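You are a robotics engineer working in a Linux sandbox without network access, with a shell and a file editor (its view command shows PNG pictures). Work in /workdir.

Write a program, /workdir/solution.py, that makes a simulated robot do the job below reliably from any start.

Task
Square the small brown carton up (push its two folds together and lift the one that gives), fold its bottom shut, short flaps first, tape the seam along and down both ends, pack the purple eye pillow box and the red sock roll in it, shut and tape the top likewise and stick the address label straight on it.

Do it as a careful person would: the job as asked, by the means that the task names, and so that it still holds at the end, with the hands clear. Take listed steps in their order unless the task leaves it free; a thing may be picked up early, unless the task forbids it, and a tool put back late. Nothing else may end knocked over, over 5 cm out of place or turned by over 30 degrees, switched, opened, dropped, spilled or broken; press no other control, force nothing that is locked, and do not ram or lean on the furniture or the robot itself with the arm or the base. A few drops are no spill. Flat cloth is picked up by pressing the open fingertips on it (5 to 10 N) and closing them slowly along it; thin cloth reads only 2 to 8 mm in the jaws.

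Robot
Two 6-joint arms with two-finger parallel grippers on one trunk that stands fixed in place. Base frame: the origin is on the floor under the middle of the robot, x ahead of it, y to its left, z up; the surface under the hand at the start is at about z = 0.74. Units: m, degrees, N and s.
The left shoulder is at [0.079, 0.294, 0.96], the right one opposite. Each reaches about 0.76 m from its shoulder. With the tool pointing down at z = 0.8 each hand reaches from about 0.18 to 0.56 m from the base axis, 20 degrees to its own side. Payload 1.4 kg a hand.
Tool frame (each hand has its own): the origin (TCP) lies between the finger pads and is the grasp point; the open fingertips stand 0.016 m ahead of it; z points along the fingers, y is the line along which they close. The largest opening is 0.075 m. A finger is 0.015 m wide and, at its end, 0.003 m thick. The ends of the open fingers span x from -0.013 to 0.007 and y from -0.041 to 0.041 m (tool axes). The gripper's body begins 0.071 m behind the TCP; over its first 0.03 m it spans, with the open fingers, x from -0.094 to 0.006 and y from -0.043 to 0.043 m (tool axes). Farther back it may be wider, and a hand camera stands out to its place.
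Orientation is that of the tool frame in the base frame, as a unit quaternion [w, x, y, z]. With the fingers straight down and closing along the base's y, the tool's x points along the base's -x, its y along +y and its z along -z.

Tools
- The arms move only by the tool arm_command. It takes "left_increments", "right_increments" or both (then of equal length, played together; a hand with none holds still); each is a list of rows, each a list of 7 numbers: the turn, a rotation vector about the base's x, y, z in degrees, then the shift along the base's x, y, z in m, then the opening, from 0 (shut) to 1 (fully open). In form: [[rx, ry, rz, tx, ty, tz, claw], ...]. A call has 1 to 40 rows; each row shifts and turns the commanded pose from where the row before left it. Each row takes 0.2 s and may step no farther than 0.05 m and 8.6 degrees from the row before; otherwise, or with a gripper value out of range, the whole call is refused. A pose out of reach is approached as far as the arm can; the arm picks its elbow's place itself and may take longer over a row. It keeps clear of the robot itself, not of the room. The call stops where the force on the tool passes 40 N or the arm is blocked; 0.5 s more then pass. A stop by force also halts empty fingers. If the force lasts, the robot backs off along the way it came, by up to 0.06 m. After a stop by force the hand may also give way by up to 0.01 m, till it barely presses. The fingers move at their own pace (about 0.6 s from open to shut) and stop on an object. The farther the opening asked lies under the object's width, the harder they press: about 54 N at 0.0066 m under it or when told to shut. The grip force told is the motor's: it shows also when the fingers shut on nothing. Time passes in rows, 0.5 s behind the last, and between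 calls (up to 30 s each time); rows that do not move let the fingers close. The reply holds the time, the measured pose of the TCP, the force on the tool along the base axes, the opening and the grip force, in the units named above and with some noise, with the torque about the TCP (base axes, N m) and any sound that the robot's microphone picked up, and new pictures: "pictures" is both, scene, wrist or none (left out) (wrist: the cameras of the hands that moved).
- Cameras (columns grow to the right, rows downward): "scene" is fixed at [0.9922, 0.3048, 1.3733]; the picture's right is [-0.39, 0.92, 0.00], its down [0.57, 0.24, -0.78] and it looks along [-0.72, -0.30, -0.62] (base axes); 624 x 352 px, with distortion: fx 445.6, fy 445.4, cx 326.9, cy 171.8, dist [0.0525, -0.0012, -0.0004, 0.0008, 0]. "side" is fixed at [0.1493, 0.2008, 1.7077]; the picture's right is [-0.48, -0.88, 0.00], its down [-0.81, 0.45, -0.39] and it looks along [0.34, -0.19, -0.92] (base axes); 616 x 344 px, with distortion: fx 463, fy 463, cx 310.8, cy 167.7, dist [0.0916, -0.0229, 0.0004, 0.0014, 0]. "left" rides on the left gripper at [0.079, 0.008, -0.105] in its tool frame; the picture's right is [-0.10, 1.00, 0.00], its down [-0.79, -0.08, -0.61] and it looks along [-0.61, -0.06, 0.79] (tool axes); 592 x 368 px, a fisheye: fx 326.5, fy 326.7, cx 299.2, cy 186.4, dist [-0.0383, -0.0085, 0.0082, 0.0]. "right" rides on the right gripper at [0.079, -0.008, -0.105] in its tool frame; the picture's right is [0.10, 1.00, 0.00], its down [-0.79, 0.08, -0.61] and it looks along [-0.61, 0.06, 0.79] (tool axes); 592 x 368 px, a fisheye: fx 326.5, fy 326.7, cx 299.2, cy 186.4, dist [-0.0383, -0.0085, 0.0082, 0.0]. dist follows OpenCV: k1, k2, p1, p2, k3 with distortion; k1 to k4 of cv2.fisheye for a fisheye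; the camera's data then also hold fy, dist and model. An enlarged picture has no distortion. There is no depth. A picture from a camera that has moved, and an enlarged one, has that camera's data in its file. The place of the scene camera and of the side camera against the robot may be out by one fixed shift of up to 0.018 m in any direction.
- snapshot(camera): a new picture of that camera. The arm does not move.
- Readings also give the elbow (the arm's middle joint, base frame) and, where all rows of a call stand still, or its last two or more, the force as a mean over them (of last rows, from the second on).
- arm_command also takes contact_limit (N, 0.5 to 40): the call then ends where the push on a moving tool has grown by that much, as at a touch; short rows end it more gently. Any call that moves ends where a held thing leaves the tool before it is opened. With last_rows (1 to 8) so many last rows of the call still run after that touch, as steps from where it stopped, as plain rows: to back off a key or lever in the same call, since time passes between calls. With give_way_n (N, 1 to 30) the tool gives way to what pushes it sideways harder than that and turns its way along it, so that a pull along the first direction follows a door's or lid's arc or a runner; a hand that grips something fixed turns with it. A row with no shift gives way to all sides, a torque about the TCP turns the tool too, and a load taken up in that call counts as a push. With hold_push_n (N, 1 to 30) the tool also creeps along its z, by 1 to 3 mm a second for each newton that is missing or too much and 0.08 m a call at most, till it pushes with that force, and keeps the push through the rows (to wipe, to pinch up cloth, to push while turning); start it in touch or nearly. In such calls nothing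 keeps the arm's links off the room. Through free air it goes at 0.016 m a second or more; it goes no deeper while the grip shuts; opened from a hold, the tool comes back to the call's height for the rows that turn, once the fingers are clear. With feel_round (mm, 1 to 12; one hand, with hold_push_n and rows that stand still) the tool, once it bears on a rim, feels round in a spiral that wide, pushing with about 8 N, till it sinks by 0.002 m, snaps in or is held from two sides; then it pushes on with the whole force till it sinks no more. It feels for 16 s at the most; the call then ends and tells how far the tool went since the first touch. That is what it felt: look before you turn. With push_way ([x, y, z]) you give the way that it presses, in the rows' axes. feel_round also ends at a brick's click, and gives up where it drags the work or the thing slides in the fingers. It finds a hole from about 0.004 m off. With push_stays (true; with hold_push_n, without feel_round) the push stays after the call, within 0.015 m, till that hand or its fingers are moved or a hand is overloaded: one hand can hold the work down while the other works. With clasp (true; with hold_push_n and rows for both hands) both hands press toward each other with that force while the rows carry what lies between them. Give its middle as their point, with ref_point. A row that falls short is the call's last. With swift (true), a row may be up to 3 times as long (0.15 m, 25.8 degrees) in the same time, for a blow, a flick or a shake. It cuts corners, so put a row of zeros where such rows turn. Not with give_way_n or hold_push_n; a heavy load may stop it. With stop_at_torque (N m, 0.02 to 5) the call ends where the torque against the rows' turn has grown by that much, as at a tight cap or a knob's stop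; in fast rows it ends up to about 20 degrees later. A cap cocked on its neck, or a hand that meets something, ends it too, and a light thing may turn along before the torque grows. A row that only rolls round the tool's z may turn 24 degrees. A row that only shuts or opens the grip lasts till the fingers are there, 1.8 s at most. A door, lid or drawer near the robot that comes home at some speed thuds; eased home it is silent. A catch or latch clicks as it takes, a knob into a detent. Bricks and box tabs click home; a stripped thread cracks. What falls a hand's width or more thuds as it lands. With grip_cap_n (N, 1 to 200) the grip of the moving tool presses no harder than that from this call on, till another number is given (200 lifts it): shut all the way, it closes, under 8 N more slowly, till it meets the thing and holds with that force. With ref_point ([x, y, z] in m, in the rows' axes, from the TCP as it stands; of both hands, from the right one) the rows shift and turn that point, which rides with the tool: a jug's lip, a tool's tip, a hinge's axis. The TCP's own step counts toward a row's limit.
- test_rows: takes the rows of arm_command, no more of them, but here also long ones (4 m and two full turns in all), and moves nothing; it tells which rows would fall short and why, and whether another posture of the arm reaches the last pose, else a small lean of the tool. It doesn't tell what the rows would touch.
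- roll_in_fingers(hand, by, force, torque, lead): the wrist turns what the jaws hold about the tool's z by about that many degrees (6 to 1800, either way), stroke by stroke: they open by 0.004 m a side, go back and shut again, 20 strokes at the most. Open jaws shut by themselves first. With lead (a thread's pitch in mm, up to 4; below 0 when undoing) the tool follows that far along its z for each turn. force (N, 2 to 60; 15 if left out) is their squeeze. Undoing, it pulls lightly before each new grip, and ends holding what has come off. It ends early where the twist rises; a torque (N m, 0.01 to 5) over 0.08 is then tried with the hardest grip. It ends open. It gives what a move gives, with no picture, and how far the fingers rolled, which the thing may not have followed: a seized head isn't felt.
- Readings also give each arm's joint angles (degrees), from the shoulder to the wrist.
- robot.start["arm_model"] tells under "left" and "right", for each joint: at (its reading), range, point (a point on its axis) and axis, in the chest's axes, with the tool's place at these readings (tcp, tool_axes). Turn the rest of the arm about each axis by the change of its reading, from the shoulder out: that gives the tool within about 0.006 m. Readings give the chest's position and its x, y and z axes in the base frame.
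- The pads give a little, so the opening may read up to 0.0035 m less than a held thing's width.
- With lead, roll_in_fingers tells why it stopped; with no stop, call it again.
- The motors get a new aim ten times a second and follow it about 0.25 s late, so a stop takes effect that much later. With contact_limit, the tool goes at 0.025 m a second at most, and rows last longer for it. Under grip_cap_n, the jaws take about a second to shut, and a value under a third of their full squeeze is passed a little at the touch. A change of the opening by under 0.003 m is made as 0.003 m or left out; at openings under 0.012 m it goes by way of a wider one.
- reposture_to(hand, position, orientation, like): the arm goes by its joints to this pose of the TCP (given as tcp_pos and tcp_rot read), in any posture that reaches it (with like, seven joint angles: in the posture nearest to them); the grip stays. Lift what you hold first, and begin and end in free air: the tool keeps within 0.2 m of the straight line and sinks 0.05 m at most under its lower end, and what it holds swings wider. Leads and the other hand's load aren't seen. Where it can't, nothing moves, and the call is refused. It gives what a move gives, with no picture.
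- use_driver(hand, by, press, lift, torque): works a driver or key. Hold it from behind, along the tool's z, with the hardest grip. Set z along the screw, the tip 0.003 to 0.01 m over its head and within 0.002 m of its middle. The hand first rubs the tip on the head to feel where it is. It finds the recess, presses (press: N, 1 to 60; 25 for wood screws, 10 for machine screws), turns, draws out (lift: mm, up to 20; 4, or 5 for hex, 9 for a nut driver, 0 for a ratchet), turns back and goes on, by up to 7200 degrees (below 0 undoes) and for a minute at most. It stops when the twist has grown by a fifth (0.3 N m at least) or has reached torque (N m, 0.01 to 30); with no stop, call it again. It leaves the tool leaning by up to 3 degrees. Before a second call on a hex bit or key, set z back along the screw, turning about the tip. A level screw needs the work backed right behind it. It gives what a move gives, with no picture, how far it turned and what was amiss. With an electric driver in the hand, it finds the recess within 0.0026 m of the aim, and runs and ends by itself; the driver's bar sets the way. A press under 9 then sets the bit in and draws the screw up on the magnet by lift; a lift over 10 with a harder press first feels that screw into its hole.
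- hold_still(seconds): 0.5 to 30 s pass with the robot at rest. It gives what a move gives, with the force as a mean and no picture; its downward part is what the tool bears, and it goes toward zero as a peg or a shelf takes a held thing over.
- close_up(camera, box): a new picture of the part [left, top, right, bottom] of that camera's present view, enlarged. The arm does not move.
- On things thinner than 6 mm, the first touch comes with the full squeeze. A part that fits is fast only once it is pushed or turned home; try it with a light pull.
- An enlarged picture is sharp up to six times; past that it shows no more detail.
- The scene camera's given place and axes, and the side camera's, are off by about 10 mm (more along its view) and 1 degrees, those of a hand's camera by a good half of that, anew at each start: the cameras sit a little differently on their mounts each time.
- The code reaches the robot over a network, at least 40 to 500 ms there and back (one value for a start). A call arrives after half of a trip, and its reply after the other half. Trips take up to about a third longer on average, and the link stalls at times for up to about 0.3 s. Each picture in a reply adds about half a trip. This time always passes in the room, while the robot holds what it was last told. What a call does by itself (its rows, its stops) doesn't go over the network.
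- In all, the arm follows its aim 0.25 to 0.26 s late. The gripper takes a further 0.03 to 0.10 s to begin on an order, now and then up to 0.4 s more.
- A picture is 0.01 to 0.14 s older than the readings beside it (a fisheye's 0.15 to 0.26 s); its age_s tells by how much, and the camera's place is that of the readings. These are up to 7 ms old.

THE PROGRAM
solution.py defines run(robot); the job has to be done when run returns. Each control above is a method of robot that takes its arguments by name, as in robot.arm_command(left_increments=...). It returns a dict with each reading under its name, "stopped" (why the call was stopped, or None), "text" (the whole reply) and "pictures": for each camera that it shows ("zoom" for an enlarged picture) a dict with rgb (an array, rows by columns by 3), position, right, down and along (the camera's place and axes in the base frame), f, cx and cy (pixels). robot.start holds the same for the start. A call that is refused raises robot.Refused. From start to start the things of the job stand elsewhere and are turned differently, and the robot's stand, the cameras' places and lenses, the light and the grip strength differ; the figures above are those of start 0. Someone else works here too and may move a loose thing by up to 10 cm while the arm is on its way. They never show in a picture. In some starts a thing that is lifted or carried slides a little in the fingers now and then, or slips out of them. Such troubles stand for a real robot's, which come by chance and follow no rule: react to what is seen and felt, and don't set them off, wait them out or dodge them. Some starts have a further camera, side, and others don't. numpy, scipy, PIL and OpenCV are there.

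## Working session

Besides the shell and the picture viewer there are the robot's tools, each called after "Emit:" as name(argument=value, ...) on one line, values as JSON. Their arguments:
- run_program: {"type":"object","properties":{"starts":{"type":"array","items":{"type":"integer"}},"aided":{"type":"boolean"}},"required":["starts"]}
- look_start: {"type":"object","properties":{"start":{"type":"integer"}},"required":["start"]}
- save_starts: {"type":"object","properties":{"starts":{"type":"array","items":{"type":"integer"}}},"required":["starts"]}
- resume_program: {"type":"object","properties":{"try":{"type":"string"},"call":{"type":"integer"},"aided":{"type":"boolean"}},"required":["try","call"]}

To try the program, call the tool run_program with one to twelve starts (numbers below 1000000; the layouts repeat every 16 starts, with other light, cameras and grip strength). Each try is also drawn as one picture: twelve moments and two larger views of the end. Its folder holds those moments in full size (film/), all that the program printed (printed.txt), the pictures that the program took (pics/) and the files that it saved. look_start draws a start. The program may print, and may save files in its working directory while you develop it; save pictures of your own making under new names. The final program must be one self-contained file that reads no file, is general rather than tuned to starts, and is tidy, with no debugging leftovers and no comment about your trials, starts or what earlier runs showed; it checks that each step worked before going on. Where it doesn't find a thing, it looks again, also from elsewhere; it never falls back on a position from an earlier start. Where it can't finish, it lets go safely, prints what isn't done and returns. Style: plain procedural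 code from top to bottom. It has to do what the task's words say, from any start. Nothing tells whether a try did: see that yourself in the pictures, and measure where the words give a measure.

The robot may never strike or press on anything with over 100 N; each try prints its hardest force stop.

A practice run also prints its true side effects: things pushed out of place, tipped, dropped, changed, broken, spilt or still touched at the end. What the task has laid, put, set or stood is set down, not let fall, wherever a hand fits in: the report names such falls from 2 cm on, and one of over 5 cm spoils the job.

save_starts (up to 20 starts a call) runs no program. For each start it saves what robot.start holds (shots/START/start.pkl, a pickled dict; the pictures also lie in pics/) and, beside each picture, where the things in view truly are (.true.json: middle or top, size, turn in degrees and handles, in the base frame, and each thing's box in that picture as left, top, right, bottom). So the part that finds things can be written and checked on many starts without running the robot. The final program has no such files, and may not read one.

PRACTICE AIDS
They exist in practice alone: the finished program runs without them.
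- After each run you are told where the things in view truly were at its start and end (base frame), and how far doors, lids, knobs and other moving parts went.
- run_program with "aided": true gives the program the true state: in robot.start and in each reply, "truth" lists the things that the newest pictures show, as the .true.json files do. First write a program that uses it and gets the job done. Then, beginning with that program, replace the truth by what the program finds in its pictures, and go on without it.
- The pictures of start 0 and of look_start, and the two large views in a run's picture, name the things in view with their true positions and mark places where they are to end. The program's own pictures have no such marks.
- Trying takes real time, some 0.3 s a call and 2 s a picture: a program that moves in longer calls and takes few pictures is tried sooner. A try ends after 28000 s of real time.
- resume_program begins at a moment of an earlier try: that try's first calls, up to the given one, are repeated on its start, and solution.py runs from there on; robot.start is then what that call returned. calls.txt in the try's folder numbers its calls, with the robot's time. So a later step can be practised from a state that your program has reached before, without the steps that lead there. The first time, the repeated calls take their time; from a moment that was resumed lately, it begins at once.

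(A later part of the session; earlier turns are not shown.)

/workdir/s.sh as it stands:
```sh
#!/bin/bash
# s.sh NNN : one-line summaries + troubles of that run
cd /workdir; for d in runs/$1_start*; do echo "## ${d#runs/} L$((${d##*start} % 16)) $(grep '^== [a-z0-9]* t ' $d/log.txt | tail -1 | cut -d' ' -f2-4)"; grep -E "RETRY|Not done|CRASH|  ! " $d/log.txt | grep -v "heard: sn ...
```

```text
truly, at the start (base frame, m): purple eye pillow box middle [0.43, 0.283, 0.758], turned -180.0 degrees; small brown carton inside top [0.442, 0.085, 0.818], turned -99.0 degrees; red sock roll middle [0.439, -0.249, 0.76], turned -108.0 degrees; address label middle [0.526, 0.343, 0.815], turned -80.0 degrees; small brown carton back bottom flap middle [0.375, -0.057, 0.751], turned to 0.0 degrees (shut 90.0, open 0.0); small brown carton right bottom flap middle [0.374, -0.092, 0.744], turned to -0.0 degrees (shut 90.0, open 0.0); small brown carton front bottom flap middle [0.398, 0.091, 0.742], turned to 0.0 degrees (shut 90.0, open 0.0); small brown carton back wall middle [0.463, -0.07, 0.751], turned to 178.0 degrees (shut 90.0, open 0.0); small brown carton left bottom flap middle [0.407, 0.126, 0.748], turned to 0.0 degrees (shut 90.0, open 0.0); small brown carton right wall middle [0.458, -0.105, 0.744], turned to 2.0 degrees (shut 90.0, open 0.0); small brown carton left wall middle [0.491, 0.112, 0.748], turned to 2.0 degrees (shut 90.0, open 0.0); label feeder middle [0.552, 0.348, 0.777], turned -80.0 degrees; small brown carton back top flap middle [0.551, -0.084, 0.751], turned to 0.0 degrees (shut 90.0, open 0.0); small brown carton right top flap middle [0.542, -0.118, 0.744], turned to -0.0 degrees (shut 90.0, open 0.0); small brown carton front top flap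 middle [0.574, 0.064, 0.742], turned to 0.0 degrees (shut 90.0, open 0.0); small brown carton left top flap middle [0.575, 0.099, 0.748], turned to 0.0 degrees (shut 90.0, open 0.0)
truly, at the end (base frame, m): small brown carton middle [0.512, -0.081, 0.792], turned -48.0 degrees; address label middle [0.435, -0.158, 0.845], turned -138.0 degrees; small brown carton back wall middle [0.403, -0.188, 0.792], turned to 92.5 degrees (shut 90.0, open 0.0); small brown carton back top flap middle [0.431, -0.163, 0.843], turned to 90.2 degrees (shut 90.0, open 0.0); small brown carton right top flap middle [0.506, -0.19, 0.839], turned to 89.9 degrees (shut 90.0, open 0.0); label feeder middle [0.552, 0.348, 0.777], turned -80.0 degrees; small brown carton back bottom flap middle [0.431, -0.163, 0.742], turned to 90.0 degrees (shut 90.0, open 0.0); small brown carton left top flap middle [0.409, -0.079, 0.839], turned to 89.9 degrees (shut 90.0, open 0.0); small brown carton right wall middle [0.532, -0.218, 0.792], turned to 87.5 degrees (shut 90.0, open 0.0); small brown carton front top flap middle [0.484, -0.106, 0.843], turned to 90.2 degrees (shut 90.0, open 0.0); small brown carton left wall middle [0.382, -0.052, 0.792], turned to 87.5 degrees (shut 90.0, open 0.0)
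truly, parts that move: small brown carton back bottom flap turns from 90 (shut) to 0 (open) degrees: 0 at the start, -1.5 to 90.3 on the way, 90 at the end; small brown carton right bottom flap turns from 90 (shut) to 0 (open) degrees: -0 at the start, -0 to 153.5 on the way, 89.7 at the end; small brown carton front bottom flap turns from 90 (shut) to 0 (open) degrees: 0 at the start, -2.1 to 90.4 on the way, 90 at the end; small brown carton back wall turns from 90 (shut) to 0 (open) degrees: 178 at the start, 45 to 178 on the way, 92.5 at the end; small brown carton left bottom flap turns from 90 (shut) to 0 (open) degrees: 0 at the start, 0 to 154.3 on the way, 89.7 at the end; small brown carton right wall turns from 90 (shut) to 0 (open) degrees: 2 at the start, 2 to 135 on the way, 87.5 at the end; small brown carton left wall turns from 90 (shut) to 0 (open) degrees: 2 at the start, 2 to 135 on the way, 87.5 at the end; small brown carton back top flap turns from 90 (shut) to 0 (open) degrees: 0 at the start, -1.2 to 90.3 on the way, 90.2 at the end

start 183: the program ran to its end; ended at 1373 s after 797 calls; force stops 0; side effects: none; picture: runs/126_start183/film.png
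truly, at the start (base frame, m): purple eye pillow box middle [0.538, 0.474, 0.758], turned 68.0 degrees; small brown carton inside top [0.507, 0.189, 0.818], turned -109.0 degrees; red sock roll middle [0.504, -0.164, 0.76], turned -109.0 degrees; address label middle [0.683, 0.474, 0.815], turned -86.0 degrees; small brown carton back bottom flap middle [0.416, 0.062, 0.751], turned to 0.0 degrees (shut 90.0, open 0.0); small brown carton right wall middle [0.488, 0.0, 0.744], turned to 2.0 degrees (shut 90.0, open 0.0); small brown carton back wall middle [0.499, 0.033, 0.751], turned to 178.0 degrees (shut 90.0, open 0.0); small brown carton left bottom flap middle [0.48, 0.236, 0.748], turned to 0.0 degrees (shut 90.0, open 0.0); small brown carton front bottom flap middle [0.465, 0.204, 0.742], turned to 0.0 degrees (shut 90.0, open 0.0); small brown carton back top flap middle [0.583, 0.004, 0.751], turned to 0.0 degrees (shut 90.0, open 0.0); small brown carton left wall middle [0.56, 0.208, 0.748], turned to 2.0 degrees (shut 90.0, open 0.0); small brown carton left top flap middle [0.641, 0.18, 0.748], turned to 0.0 degrees (shut 90.0, open 0.0); small brown carton front top flap middle [0.633, 0.145, 0.742], turned to 0.0 degrees (shut 90.0, open 0.0)
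truly, at the end (base frame, m): small brown carton middle [0.516, -0.072, 0.792], turned -46.0 degrees; address label middle [0.441, -0.154, 0.845], turned -136.0 degrees; small brown carton back wall middle [0.41, -0.183, 0.792], turned to 92.6 degrees (shut 90.0, open 0.0); small brown carton back top flap middle [0.437, -0.157, 0.843], turned to 90.2 degrees (shut 90.0, open 0.0); small brown carton right top flap middle [0.513, -0.181, 0.839], turned to 89.9 degrees (shut 90.0, open 0.0); small brown carton back bottom flap middle [0.437, -0.157, 0.742], turned to 90.0 degrees (shut 90.0, open 0.0); small brown carton left top flap middle [0.413, -0.073, 0.839], turned to 89.9 degrees (shut 90.0, open 0.0); small brown carton right wall middle [0.54, -0.208, 0.792], turned to 87.4 degrees (shut 90.0, open 0.0); small brown carton front top flap middle [0.488, -0.098, 0.843], turned to 90.2 degrees (shut 90.0, open 0.0); small brown carton left wall middle [0.385, -0.047, 0.792], turned to 87.4 degrees (shut 90.0, open 0.0); red tape gun middle [0.588, -0.334, 0.769], turned 6.0 degrees
truly, parts that move: small brown carton back bottom flap turns from 90 (shut) to 0 (open) degrees: 0 at the start, -2.1 to 90.3 on the way, 90 at the end; small brown carton right wall turns from 90 (shut) to 0 (open) degrees: 2 at the start, 2 to 135 on the way, 87.4 at the end; small brown carton back wall turns from 90 (shut) to 0 (open) degrees: 178 at the start, 45 to 178 on the way, 92.6 at the end; small brown carton left bottom flap turns from 90 (shut) to 0 (open) degrees: 0 at the start, 0 to 151.2 on the way, 89.7 at the end; small brown carton front bottom flap turns from 90 (shut) to 0 (open) degrees: 0 at the start, -1.7 to 90.3 on the way, 90 at the end; small brown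 carton back top flap turns from 90 (shut) to 0 (open) degrees: 0 at the start, -1 to 90.3 on the way, 90.2 at the end; small brown carton left wall turns from 90 (shut) to 0 (open) degrees: 2 at the start, 2 to 135 on the way, 87.4 at the end; small brown carton left top flap turns from 90 (shut) to 0 (open) degrees: 0 at the start, 0 to 151.2 on the way, 89.9 at the end

start 184: the program ran to its end; ended at 1206 s after 799 calls; force stops 0; side effects: none; picture: runs/126_start184/film.png
truly, at the start (base frame, m): small brown carton middle [0.418, 0.062, 0.742], turned -82.0 degrees; purple eye pillow box middle [0.33, 0.273, 0.758], turned -22.0 degrees; small brown carton inside top [0.374, 0.056, 0.818], turned -82.0 degrees; red sock roll middle [0.334, -0.27, 0.76], turned 105.0 degrees; address label middle [0.482, 0.315, 0.815], turned -78.0 degrees; small brown carton back bottom flap middle [0.351, -0.099, 0.751], turned to 0.0 degrees (shut 90.0, open 0.0); small brown carton left bottom flap middle [0.329, 0.085, 0.748], turned to 0.0 degrees (shut 90.0, open 0.0); small brown carton front bottom flap middle [0.33, 0.05, 0.742], turned to 0.0 degrees (shut 90.0, open 0.0); small brown carton left wall middle [0.413, 0.097, 0.748], turned to 2.0 degrees (shut 90.0, open 0.0); small brown carton back wall middle [0.439, -0.086, 0.751], turned to 178.0 degrees (shut 90.0, open 0.0); label feeder middle [0.508, 0.321, 0.777], turned -78.0 degrees; small brown carton left top flap middle [0.497, 0.109, 0.748], turned to 0.0 degrees (shut 90.0, open 0.0); small brown carton front top flap middle [0.506, 0.075, 0.742], turned to 0.0 degrees (shut 90.0, open 0.0); small brown carton back top flap middle [0.527, -0.073, 0.751], turned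 to 0.0 degrees (shut 90.0, open 0.0); red tape gun middle [0.435, -0.424, 0.769], turned 6.0 degrees
truly, at the end (base frame, m): small brown carton middle [0.477, -0.076, 0.792], turned -46.0 degrees; address label middle [0.404, -0.153, 0.845], turned -134.0 degrees; red tape gun middle [0.434, -0.425, 0.769], turned 7.0 degrees; small brown carton back wall middle [0.371, -0.188, 0.792], turned to 92.6 degrees (shut 90.0, open 0.0); small brown carton back top flap middle [0.399, -0.161, 0.843], turned to 90.2 degrees (shut 90.0, open 0.0); small brown carton right top flap middle [0.474, -0.186, 0.839], turned to 89.9 degrees (shut 90.0, open 0.0); label feeder middle [0.508, 0.321, 0.777], turned -78.0 degrees; small brown carton right wall middle [0.502, -0.212, 0.792], turned to 87.4 degrees (shut 90.0, open 0.0); small brown carton left top flap middle [0.373, -0.078, 0.839], turned to 89.9 degrees (shut 90.0, open 0.0); small brown carton front top flap middle [0.449, -0.103, 0.843], turned to 90.2 degrees (shut 90.0, open 0.0); small brown carton left wall middle [0.346, -0.052, 0.792], turned to 87.4 degrees (shut 90.0, open 0.0)
truly, parts that move: small brown carton back bottom flap turns from 90 (shut) to 0 (open) degrees: 0 at the start, -1.8 to 90.3 on the way, 90 at the end; small brown carton left bottom flap turns from 90 (shut) to 0 (open) degrees: 0 at the start, 0 to 152.9 on the way, 89.7 at the end; small brown carton front bottom flap turns from 90 (shut) to 0 (open) degrees: 0 at the start, -0.2 to 90.3 on the way, 90 at the end; small brown carton left wall turns from 90 (shut) to 0 (open) degrees: 2 at the start, 2 to 135 on the way, 87.4 at the end; small brown carton back wall turns from 90 (shut) to 0 (open) degrees: 178 at the start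, 45 to 178 on the way, 92.6 at the end; small brown carton left top flap turns from 90 (shut) to 0 (open) degrees: 0 at the start, 0 to 150.8 on the way, 89.9 at the end; small brown carton front top flap turns from 90 (shut) to 0 (open) degrees: 0 at the start, 0 to 90.3 on the way, 90.2 at the end; small brown carton back top flap turns from 90 (shut) to 0 (open) degrees: 0 at the start, -1.3 to 90.3 on the way, 90.2 at the end

start 185: the program ran to its end; ended at 1364 s after 798 calls; force stops 0; side effects: none; picture: runs/126_start185/film.png
truly, at the start (base frame, m): purple eye pillow box middle [0.371, 0.389, 0.758], turned 14.0 degrees; small brown carton inside top [0.322, 0.178, 0.818], turned -90.0 degrees; red sock roll middle [0.389, -0.138, 0.76], turned -99.0 degrees; address label middle [0.502, 0.436, 0.815], turned -90.0 degrees; small brown carton back bottom flap middle [0.277, 0.028, 0.751], turned to 0.0 degrees (shut 90.0, open 0.0); small brown carton back wall middle [0.366, 0.028, 0.751], turned to 178.0 degrees (shut 90.0, open 0.0); small brown carton left bottom flap middle [0.281, 0.213, 0.748], turned to 0.0 degrees (shut 90.0, open 0.0); small brown carton front bottom flap middle [0.277, 0.178, 0.742], turned to 0.0 degrees (shut 90.0, open 0.0); small brown carton left wall middle [0.366, 0.213, 0.748], turned to 2.0 degrees (shut 90.0, open 0.0); small brown carton back top flap middle [0.454, 0.028, 0.751], turned to 0.0 degrees (shut 90.0, open 0.0); small brown carton left top flap middle [0.451, 0.213, 0.748], turned to 0.0 degrees (shut 90.0, open 0.0); small brown carton front top flap middle [0.455, 0.178, 0.742], turned to 0.0 degrees (shut 90.0, open 0.0); label feeder middle [0.528, 0.436, 0.777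], turned -90.0 degrees; red tape gun middle [0.483, -0.312, 0.769], turned 26.0 degrees
truly, at the end (base frame, m): small brown carton middle [0.492, 0.06, 0.792], turned -49.0 degrees; small brown carton inside top [0.434, 0.01, 0.748], turned -49.0 degrees; address label middle [0.417, -0.019, 0.845], turned -140.0 degrees; red tape gun middle [0.479, -0.312, 0.769], turned 26.0 degrees; label feeder middle [0.528, 0.436, 0.777], turned -90.0 degrees; small brown carton left wall middle [0.363, 0.092, 0.792], turned to 87.4 degrees (shut 90.0, open 0.0); small brown carton left top flap middle [0.389, 0.064, 0.839], turned to 89.9 degrees (shut 90.0, open 0.0); small brown carton back wall middle [0.379, -0.045, 0.792], turned to 92.6 degrees (shut 90.0, open 0.0); small brown carton back top flap middle [0.408, -0.02, 0.843], turned to 90.2 degrees (shut 90.0, open 0.0); small brown carton right top flap middle [0.482, -0.05, 0.839], turned to 89.9 degrees (shut 90.0, open 0.0); small brown carton front top flap middle [0.463, 0.035, 0.843], turned to 90.2 degrees (shut 90.0, open 0.0); small brown carton right wall middle [0.508, -0.078, 0.792], turned to 87.4 degrees (shut 90.0, open 0.0)
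truly, parts that move: small brown carton back bottom flap turns from 90 (shut) to 0 (open) degrees: 0 at the start, -0.7 to 90.3 on the way, 90 at the end; small brown carton back wall turns from 90 (shut) to 0 (open) degrees: 178 at the start, 45 to 178 on the way, 92.6 at the end; small brown carton left bottom flap turns from 90 (shut) to 0 (open) degrees: 0 at the start, 0 to 152.9 on the way, 89.7 at the end; small brown carton front bottom flap turns from 90 (shut) to 0 (open) degrees: 0 at the start, 0 to 90.3 on the way, 90 at the end; small brown carton left wall turns from 90 (shut) to 0 (open) degrees: 2 at the start, 2 to 135 on the way, 87.4 at the end; small brown carton back top flap turns from 90 (shut) to 0 (open) degrees: 0 at the start, -0.9 to 90.3 on the way, 90.2 at the end; small brown carton left top flap turns from 90 (shut) to 0 (open) degrees: 0 at the start, 0 to 150.2 on the way, 89.9 at the end; small brown carton front top flap turns from 90 (shut) to 0 (open) degrees: 0 at the start, -1 to 90.3 on the way, 90.2 at the end

start 187: the program ran to its end; ended at 1238 s after 784 calls; force stops 0; side effects: none; picture: runs/126_start187/film.png
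truly, at the start (base frame, m): small brown carton middle [0.469, 0.031, 0.742], turned -94.0 degrees; purple eye pillow box middle [0.387, 0.293, 0.758], turned 25.0 degrees; small brown carton inside top [0.425, 0.034, 0.818], turned -94.0 degrees; red sock roll middle [0.403, -0.262, 0.76], turned -85.0 degrees; address label middle [0.517, 0.366, 0.815], turned -100.0 degrees; small brown carton back bottom flap middle [0.369, -0.112, 0.751], turned to 0.0 degrees (shut 90.0, open 0.0); small brown carton back wall middle [0.458, -0.118, 0.751], turned to 178.0 degrees (shut 90.0, open 0.0); small brown carton front bottom flap middle [0.38, 0.038, 0.742], turned to 0.0 degrees (shut 90.0, open 0.0); small brown carton left bottom flap middle [0.387, 0.072, 0.748], turned to 0.0 degrees (shut 90.0, open 0.0); small brown carton left wall middle [0.472, 0.066, 0.748], turned to 2.0 degrees (shut 90.0, open 0.0); small brown carton back top flap middle [0.546, -0.125, 0.751], turned to 0.0 degrees (shut 90.0, open 0.0); label feeder middle [0.543, 0.361, 0.777], turned -100.0 degrees; small brown carton front top flap middle [0.558, 0.024, 0.742], turned to 0.0 degrees (shut 90.0, open 0.0); small brown carton left top flap middle [0.556, 0.06, 0.748], turned to 0.0 degrees (shut 90.0, open 0.0)
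truly, at the end (base frame, m): small brown carton middle [0.476, -0.075, 0.792], turned -47.0 degrees; address label middle [0.396, -0.154, 0.845], turned -136.0 degrees; small brown carton back wall middle [0.368, -0.185, 0.792], turned to 92.6 degrees (shut 90.0, open 0.0); small brown carton back top flap middle [0.396, -0.159, 0.843], turned to 90.3 degrees (shut 90.0, open 0.0); small brown carton right top flap middle [0.471, -0.185, 0.839], turned to 89.9 degrees (shut 90.0, open 0.0); small brown carton right wall middle [0.498, -0.212, 0.792], turned to 87.4 degrees (shut 90.0, open 0.0); label feeder middle [0.543, 0.361, 0.777], turned -100.0 degrees; small brown carton back bottom flap middle [0.396, -0.159, 0.742], turned to 90.0 degrees (shut 90.0, open 0.0); small brown carton left top flap middle [0.373, -0.075, 0.839], turned to 90.0 degrees (shut 90.0, open 0.0); small brown carton front top flap middle [0.448, -0.101, 0.843], turned to 90.2 degrees (shut 90.0, open 0.0); small brown carton left wall middle [0.346, -0.048, 0.792], turned to 87.4 degrees (shut 90.0, open 0.0); red tape gun middle [0.621, -0.407, 0.769], turned -6.0 degrees
truly, parts that move: small brown carton back bottom flap turns from 90 (shut) to 0 (open) degrees: 0 at the start, -1.7 to 90.3 on the way, 90 at the end; small brown carton back wall turns from 90 (shut) to 0 (open) degrees: 178 at the start, 45 to 178 on the way, 92.6 at the end; small brown carton front bottom flap turns from 90 (shut) to 0 (open) degrees: 0 at the start, 0 to 90.3 on the way, 90 at the end; small brown carton left bottom flap turns from 90 (shut) to 0 (open) degrees: 0 at the start, 0 to 150.6 on the way, 89.7 at the end; small brown carton left wall turns from 90 (shut) to 0 (open) degrees: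 2 at the start, 2 to 135 on the way, 87.4 at the end; small brown carton back top flap turns from 90 (shut) to 0 (open) degrees: 0 at the start, -1 to 90.3 on the way, 90.3 at the end; small brown carton front top flap turns from 90 (shut) to 0 (open) degrees: 0 at the start, -2.6 to 90.3 on the way, 90.2 at the end; small brown carton left top flap turns from 90 (shut) to 0 (open) degrees: 0 at the start, 0 to 151.9 on the way, 90 at the end

start 188: the program ran to its end; ended at 1412 s after 831 calls; force stops 0; side effects: none; picture: runs/126_start188/film.png
truly, at the start (base frame, m): small brown carton middle [0.474, 0.125, 0.742], turned -69.0 degrees; purple eye pillow box middle [0.522, 0.315, 0.758], turned 91.0 degrees; small brown carton inside top [0.432, 0.109, 0.818], turned -69.0 degrees; red sock roll middle [0.377, -0.159, 0.76], turned 64.0 degrees; address label middle [0.598, 0.485, 0.815], turned -102.0 degrees; small brown carton back bottom flap middle [0.444, -0.047, 0.751], turned to 0.0 degrees (shut 90.0, open 0.0); small brown carton front bottom flap middle [0.391, 0.094, 0.742], turned to 0.0 degrees (shut 90.0, open 0.0); small brown carton left bottom flap middle [0.382, 0.128, 0.748], turned to 0.0 degrees (shut 90.0, open 0.0); small brown carton back wall middle [0.527, -0.015, 0.751], turned to 178.0 degrees (shut 90.0, open 0.0); small brown carton left wall middle [0.462, 0.158, 0.748], turned to 2.0 degrees (shut 90.0, open 0.0); small brown carton back top flap middle [0.61, 0.016, 0.751], turned to 0.0 degrees (shut 90.0, open 0.0); red tape gun middle [0.503, -0.293, 0.769], turned 1.0 degrees; small brown carton front top flap middle [0.557, 0.156, 0.742], turned to 0.0 degrees (shut 90.0, open 0.0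); small brown carton left top flap middle [0.541, 0.188, 0.748], turned to 0.0 degrees (shut 90.0, open 0.0); label feeder middle [0.623, 0.48, 0.777], turned -102.0 degrees
truly, at the end (base frame, m): small brown carton middle [0.478, 0.062, 0.792], turned -49.0 degrees; small brown carton inside top [0.42, 0.012, 0.748], turned -49.0 degrees; address label middle [0.401, -0.021, 0.845], turned -138.0 degrees; red tape gun middle [0.499, -0.293, 0.769], turned 0.0 degrees; small brown carton left wall middle [0.348, 0.093, 0.792], turned to 87.4 degrees (shut 90.0, open 0.0); small brown carton left top flap middle [0.375, 0.066, 0.839], turned to 89.9 degrees (shut 90.0, open 0.0); small brown carton back wall middle [0.366, -0.044, 0.792], turned to 92.6 degrees (shut 90.0, open 0.0); small brown carton back top flap middle [0.395, -0.018, 0.843], turned to 90.2 degrees (shut 90.0, open 0.0); small brown carton right top flap middle [0.469, -0.047, 0.839], turned to 89.9 degrees (shut 90.0, open 0.0); small brown carton front top flap middle [0.449, 0.037, 0.843], turned to 90.2 degrees (shut 90.0, open 0.0); small brown carton right wall middle [0.495, -0.075, 0.792], turned to 87.4 degrees (shut 90.0, open 0.0); label feeder middle [0.623, 0.48, 0.777], turned -102.0 degrees
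truly, parts that move: small brown carton back bottom flap turns from 90 (shut) to 0 (open) degrees: 0 at the start, -10.5 to 90.3 on the way, 90 at the end; small brown carton front bottom flap turns from 90 (shut) to 0 (open) degrees: 0 at the start, -12 to 90.3 on the way, 90 at the end; small brown carton left bottom flap turns from 90 (shut) to 0 (open) degrees: 0 at the start, 0 to 149.4 on the way, 89.7 at the end; small brown carton back wall turns from 90 (shut) to 0 (open) degrees: 178 at the start, 45 to 178 on the way, 92.6 at the end; small brown carton left wall turns from 90 (shut) to 0 (open) degrees: 2 at the start, 2 to 135 on the way, 87.4 at the end; small brown carton back top flap turns from 90 (shut) to 0 (open) degrees: 0 at the start, -1.1 to 90.3 on the way, 90.2 at the end; small brown carton front top flap turns from 90 (shut) to 0 (open) degrees: 0 at the start, -4.8 to 90.3 on the way, 90.2 at the end; small brown carton left top flap turns from 90 (shut) to 0 (open) degrees: 0 at the start, 0 to 148.7 on the way, 89.9 at the end

start 189: the program ran to its end; ended at 1292 s after 773 calls; force stops 0; side effects: none; picture: runs/126_start189/film.png
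truly, at the start (base frame, m): small brown carton middle [0.394, 0.036, 0.742], turned -70.0 degrees; purple eye pillow box middle [0.306, 0.255, 0.758], turned 169.0 degrees; small brown carton inside top [0.352, 0.02, 0.818], turned -70.0 degrees; red sock roll middle [0.455, -0.31, 0.76], turned -52.0 degrees; address label middle [0.481, 0.314, 0.815], turned -119.0 degrees; small brown carton back bottom flap middle [0.363, -0.136, 0.751], turned to 0.0 degrees (shut 90.0, open 0.0); small brown carton front bottom flap middle [0.311, 0.005, 0.742], turned to 0.0 degrees (shut 90.0, open 0.0); small brown carton back wall middle [0.446, -0.105, 0.751], turned to 178.0 degrees (shut 90.0, open 0.0); small brown carton left bottom flap middle [0.302, 0.039, 0.748], turned to 0.0 degrees (shut 90.0, open 0.0); small brown carton left wall middle [0.382, 0.069, 0.748], turned to 2.0 degrees (shut 90.0, open 0.0); small brown carton back top flap middle [0.529, -0.074, 0.751], turned to 0.0 degrees (shut 90.0, open 0.0); label feeder middle [0.504, 0.301, 0.777], turned -119.0 degrees; small brown carton front top flap middle [0.477, 0.067, 0.742], turned to 0.0 degrees (shut 90.0, open 0.0); small brown carton left top flap middle [0.462, 0.098, 0.748], turned to 0.0 degrees (shut 90.0, open 0.0)
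truly, at the end (base frame, m): small brown carton middle [0.47, -0.081, 0.792], turned -46.0 degrees; address label middle [0.395, -0.16, 0.845], turned -135.0 degrees; small brown carton back wall middle [0.364, -0.193, 0.792], turned to 92.6 degrees (shut 90.0, open 0.0); small brown carton back top flap middle [0.392, -0.166, 0.843], turned to 90.2 degrees (shut 90.0, open 0.0); small brown carton right top flap middle [0.468, -0.191, 0.839], turned to 89.9 degrees (shut 90.0, open 0.0); label feeder middle [0.504, 0.301, 0.777], turned -119.0 degrees; small brown carton right wall middle [0.495, -0.218, 0.792], turned to 87.4 degrees (shut 90.0, open 0.0); small brown carton back bottom flap middle [0.392, -0.166, 0.742], turned to 90.0 degrees (shut 90.0, open 0.0); small brown carton left top flap middle [0.367, -0.083, 0.839], turned to 89.9 degrees (shut 90.0, open 0.0); small brown carton front top flap middle [0.443, -0.108, 0.843], turned to 90.2 degrees (shut 90.0, open 0.0); red tape gun middle [0.543, -0.455, 0.769], turned 6.0 degrees; small brown carton left wall middle [0.34, -0.057, 0.792], turned to 87.4 degrees (shut 90.0, open 0.0)
truly, parts that move: small brown carton back bottom flap turns from 90 (shut) to 0 (open) degrees: 0 at the start, 0 to 90.3 on the way, 90 at the end; small brown carton front bottom flap turns from 90 (shut) to 0 (open) degrees: 0 at the start, 0 to 90.4 on the way, 90 at the end; small brown carton back wall turns from 90 (shut) to 0 (open) degrees: 178 at the start, 45 to 178 on the way, 92.6 at the end; small brown carton left bottom flap turns from 90 (shut) to 0 (open) degrees: 0 at the start, 0 to 156.7 on the way, 89.7 at the end; small brown carton left wall turns from 90 (shut) to 0 (open) degrees: 2 at the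 start, 2 to 135 on the way, 87.4 at the end; small brown carton back top flap turns from 90 (shut) to 0 (open) degrees: 0 at the start, -2.8 to 90.3 on the way, 90.2 at the end; small brown carton front top flap turns from 90 (shut) to 0 (open) degrees: 0 at the start, -1.4 to 90.3 on the way, 90.2 at the end; small brown carton left top flap turns from 90 (shut) to 0 (open) degrees: 0 at the start, 0 to 150.7 on the way, 89.9 at the end

start 190: the program ran to its end; ended at 1205 s after 795 calls; force stops 0; side effects: none; picture: runs/126_start190/film.png
truly, at the start (base frame, m): small brown carton middle [0.402, 0.162, 0.742], turned -96.0 degrees; purple eye pillow box middle [0.422, 0.459, 0.758], turned 153.0 degrees; small brown carton inside top [0.357, 0.167, 0.818], turned -96.0 degrees; red sock roll middle [0.412, -0.161, 0.76], turned 87.0 degrees; address label middle [0.56, 0.481, 0.815], turned -79.0 degrees; small brown carton back bottom flap middle [0.297, 0.023, 0.751], turned to 0.0 degrees (shut 90.0, open 0.0); small brown carton back wall middle [0.386, 0.013, 0.751], turned to 178.0 degrees (shut 90.0, open 0.0); small brown carton front bottom flap middle [0.313, 0.172, 0.742], turned to 0.0 degrees (shut 90.0, open 0.0); small brown carton back top flap middle [0.474, 0.004, 0.751], turned to 0.0 degrees (shut 90.0, open 0.0); small brown carton left bottom flap middle [0.321, 0.206, 0.748], turned to 0.0 degrees (shut 90.0, open 0.0); small brown carton left wall middle [0.405, 0.197, 0.748], turned to 2.0 degrees (shut 90.0, open 0.0); small brown carton front top flap middle [0.49, 0.153, 0.742], turned to 0.0 degrees (shut 90.0, open 0.0); small brown carton left top flap middle [0.49, 0.188, 0.748], turned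 to 0.0 degrees (shut 90.0, open 0.0); label feeder middle [0.585, 0.486, 0.777], turned -79.0 degrees
truly, at the end (base frame, m): small brown carton middle [0.475, -0.088, 0.792], turned -50.0 degrees; address label middle [0.39, -0.163, 0.845], turned -139.0 degrees; small brown carton back wall middle [0.361, -0.191, 0.792], turned to 92.5 degrees (shut 90.0, open 0.0); small brown carton back top flap middle [0.39, -0.167, 0.843], turned to 90.3 degrees (shut 90.0, open 0.0); small brown carton right top flap middle [0.464, -0.197, 0.839], turned to 90.0 degrees (shut 90.0, open 0.0); small brown carton right wall middle [0.49, -0.225, 0.792], turned to 87.5 degrees (shut 90.0, open 0.0); small brown carton back bottom flap middle [0.39, -0.167, 0.742], turned to 90.0 degrees (shut 90.0, open 0.0); small brown carton left top flap middle [0.372, -0.082, 0.839], turned to 90.0 degrees (shut 90.0, open 0.0); small brown carton front top flap middle [0.446, -0.112, 0.843], turned to 90.2 degrees (shut 90.0, open 0.0); red tape gun middle [0.535, -0.309, 0.769], turned 16.0 degrees; label feeder middle [0.585, 0.486, 0.777], turned -79.0 degrees; small brown carton left wall middle [0.346, -0.054, 0.792], turned to 87.5 degrees (shut 90.0, open 0.0)
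truly, parts that move: small brown carton back bottom flap turns from 90 (shut) to 0 (open) degrees: 0 at the start, -1.5 to 90.3 on the way, 90 at the end; small brown carton back wall turns from 90 (shut) to 0 (open) degrees: 178 at the start, 45 to 178 on the way, 92.5 at the end; small brown carton front bottom flap turns from 90 (shut) to 0 (open) degrees: 0 at the start, 0 to 90.3 on the way, 90 at the end; small brown carton back top flap turns from 90 (shut) to 0 (open) degrees: 0 at the start, -1.2 to 90.3 on the way, 90.3 at the end; small brown carton left bottom flap turns from 90 (shut) to 0 (open) degrees: 0 at the start, 0 to 152.7 on the way, 89.7 at the end; small brown carton left wall turns from 90 (shut) to 0 (open) degrees: 2 at the start, 2 to 135 on the way, 87.5 at the end; small brown carton front top flap turns from 90 (shut) to 0 (open) degrees: 0 at the start, -2 to 90.3 on the way, 90.2 at the end; small brown carton left top flap turns from 90 (shut) to 0 (open) degrees: 0 at the start, 0 to 149.9 on the way, 90 at the end

start 191: the program ran to its end; ended at 410 s after 216 calls; force stops 0; side effects: none; picture: runs/126_start191/film.png
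truly, at the start (base frame, m): small brown carton middle [0.319, 0.038, 0.742], turned -80.0 degrees; purple eye pillow box middle [0.306, 0.277, 0.758], turned 47.0 degrees; small brown carton inside top [0.275, 0.03, 0.818], turned -80.0 degrees; red sock roll middle [0.427, -0.248, 0.76], turned -85.0 degrees; address label middle [0.463, 0.344, 0.815], turned -108.0 degrees; small brown carton back bottom flap middle [0.258, -0.126, 0.751], turned to 0.0 degrees (shut 90.0, open 0.0); small brown carton front bottom flap middle [0.231, 0.022, 0.742], turned to 0.0 degrees (shut 90.0, open 0.0); small brown carton back wall middle [0.345, -0.11, 0.751], turned to 178.0 degrees (shut 90.0, open 0.0); small brown carton left bottom flap middle [0.229, 0.057, 0.748], turned to 0.0 degrees (shut 90.0, open 0.0); small brown carton left wall middle [0.312, 0.072, 0.748], turned to 2.0 degrees (shut 90.0, open 0.0); small brown carton left top flap middle [0.396, 0.088, 0.748], turned to 0.0 degrees (shut 90.0, open 0.0); small brown carton back top flap middle [0.433, -0.094, 0.751], turned to 0.0 degrees (shut 90.0, open 0.0); small brown carton front top flap middle [0.406, 0.054, 0.742], turned to 0.0 degrees (shut 90.0, open 0.0); label feeder middle [0.488, 0.336, 0.777], turned -108.0 degrees; small brown carton right top flap middle [0.435, -0.129, 0.744], turned to -0.0 degrees (shut 90.0, open 0.0); carton leaflet middle [0.662, -0.049, 0.873], turned -90.0 degrees
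truly, at the end (base frame, m): purple eye pillow box middle [0.306, 0.277, 0.758], turned 47.0 degrees; small brown carton inside top [0.275, 0.03, 0.818], turned -80.0 degrees; red sock roll middle [0.427, -0.248, 0.76], turned -85.0 degrees; address label middle [0.463, 0.344, 0.815], turned -108.0 degrees; red tape gun middle [0.455, -0.426, 0.769], turned 13.0 degrees; label feeder middle [0.488, 0.336, 0.777], turned -108.0 degrees; small brown carton right bottom flap middle [0.268, -0.159, 0.744], turned to -0.0 degrees (shut 90.0, open 0.0); small brown carton back bottom flap middle [0.258, -0.126, 0.751], turned to 0.0 degrees (shut 90.0, open 0.0); small brown carton right wall middle [0.352, -0.144, 0.744], turned to 2.0 degrees (shut 90.0, open 0.0); small brown carton back wall middle [0.345, -0.11, 0.751], turned to 178.0 degrees (shut 90.0, open 0.0); small brown carton right top flap middle [0.435, -0.129, 0.744], turned to -0.0 degrees (shut 90.0, open 0.0); small brown carton left wall middle [0.312, 0.072, 0.748], turned to 2.0 degrees (shut 90.0, open 0.0); small brown carton back top flap middle [0.433, -0.094, 0.751], turned to 0.0 degrees (shut 90.0, open 0.0); small brown carton left top flap middle [0.396, 0.088, 0.748], turned to 0.0 degrees (shut 90.0, open 0.0); small brown carton left bottom flap middle [0.229, 0.057, 0.748], turned to 0.0 degrees (shut 90.0, open 0.0); small brown carton front top flap middle [0.406, 0.054, 0.742], turned to 0.0 degrees (shut 90.0, open 0.0)
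truly, parts that move: small brown carton back bottom flap turns from 90 (shut) to 0 (open) degrees: 0 at the start, 0 to 0 on the way, 0 at the end; small brown carton front bottom flap turns from 90 (shut) to 0 (open) degrees: 0 at the start, 0 to 0 on the way, 0 at the end; small brown carton back wall turns from 90 (shut) to 0 (open) degrees: 178 at the start, 178 to 178 on the way, 178 at the end; small brown carton left bottom flap turns from 90 (shut) to 0 (open) degrees: 0 at the start, 0 to 0 on the way, 0 at the end; small brown carton left wall turns from 90 (shut) to 0 (open) degrees: 2 at the start, 2 to 2 on the way, 2 at the end; small brown carton left top flap turns from 90 (shut) to 0 (open) degrees: 0 at the start, 0 to 0 on the way, 0 at the end; small brown carton back top flap turns from 90 (shut) to 0 (open) degrees: 0 at the start, 0 to 0 on the way, 0 at the end; small brown carton front top flap turns from 90 (shut) to 0 (open) degrees: 0 at the start, 0 to 0 on the way, 0 at the end
```

```bash
cd /workdir; ./s.sh 126; echo; tail -30 runs/126_start191/log.txt; cat runs/126_start191/printed.txt | tail
```

```text
## 126_start176 L0 back t 1292
## 126_start177 L1 back t 1231
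## 126_start179 L3 back t 1442
RETRY t 606 call 395 the tape does not lie along the seam and down both ends ['tape_end']
## 126_start181 L5 back t 1380
## 126_start183 L7 back t 1366
## 126_start184 L8 back t 1201
## 126_start185 L9 back t 1359
## 126_start187 L11 back t 1231
## 126_start188 L12 back t 1406
  ! 61 120.8 right hand out of reach, approached as far as the arm can: row 1 (row 1: the arm can't take that pose from this posture; short by 0.0 m a
## 126_start189 L13 back t 1286
## 126_start190 L14 back t 1198
  ! 145 228.5 stopped in row 4 (right hand): the held thing left the tool; the commanded pose is now the measured one
## 126_start191 L15 
RETRY t 67 call 39 the hands' cameras do not show the carton well enough ['prepare', 'calibrate']
RETRY t 149 call 80 the hands' cameras do not show the carton well enough ['prepare', 'calibrate']
RETRY t 230 call 122 the hands' cameras do not show the carton well enough ['prepare', 'calibrate']
RETRY t 312 call 164 the hands' cameras do not show the carton well enough ['prepare', 'calibrate']
RETRY t 393 call 206 the hands' cameras do not show the carton well enough ['prepare', 'calibrate']
Not done, as the hands' cameras do not show the carton well enough: finding the things, making room, squaring the carton up, folding the bottom shut, 

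RETRY t 67 call 39 the hands' cameras do not show the carton well enough ['prepare', 'calibrate']
== trouble1 39
RETRY t 149 call 80 the hands' cameras do not show the carton well enough ['prepare', 'calibrate']
== trouble2 80
RETRY t 230 call 122 the hands' cameras do not show the carton well enough ['prepare', 'calibrate']
== trouble3 122
RETRY t 312 call 164 the hands' cameras do not show the carton well enough ['prepare', 'calibrate']
== trouble4 164
RETRY t 393 call 206 the hands' cameras do not show the carton well enough ['prepare', 'calibrate']
== trouble5 206
Not done, as the hands' cameras do not show the carton well enough: finding the things, making room, squaring the carton up, folding the bottom shut, taping the bottom, turning the carton over, packing the box, packing the sock roll, folding the top shut, taping the top, sticking the label on, putting the gun back.
```

```bash
cd /workdir; cat runs/126_start*/margins.txt | awk '{k=$1" "$2; n[k]++; if(!(k in m)||$3<m[k])m[k]=$3; if(!(k in mm)||$4<mm[k])mm[k]=$4} END{for(k in n)print k, n[k], m[k], mm[k]}' | sort -k4 -n | head -50; wc -l dev/[a-i]_*.py
```

```text
   102 dev/a_base.py
   350 dev/b_move.py
    44 dev/c_cam.py
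   188 dev/d_fit.py
   273 dev/e_cal.py
   242 dev/e_find.py
   186 dev/f_bits.py
   384 dev/f_carton.py
   260 dev/g_flaps.py
   108 dev/h_label.py
   102 dev/h_pack.py
   160 dev/h_tape.py
   149 dev/i_job.py
  2548 totalcat: 'runs/126_start*/margins.txt': No such file or directory
```

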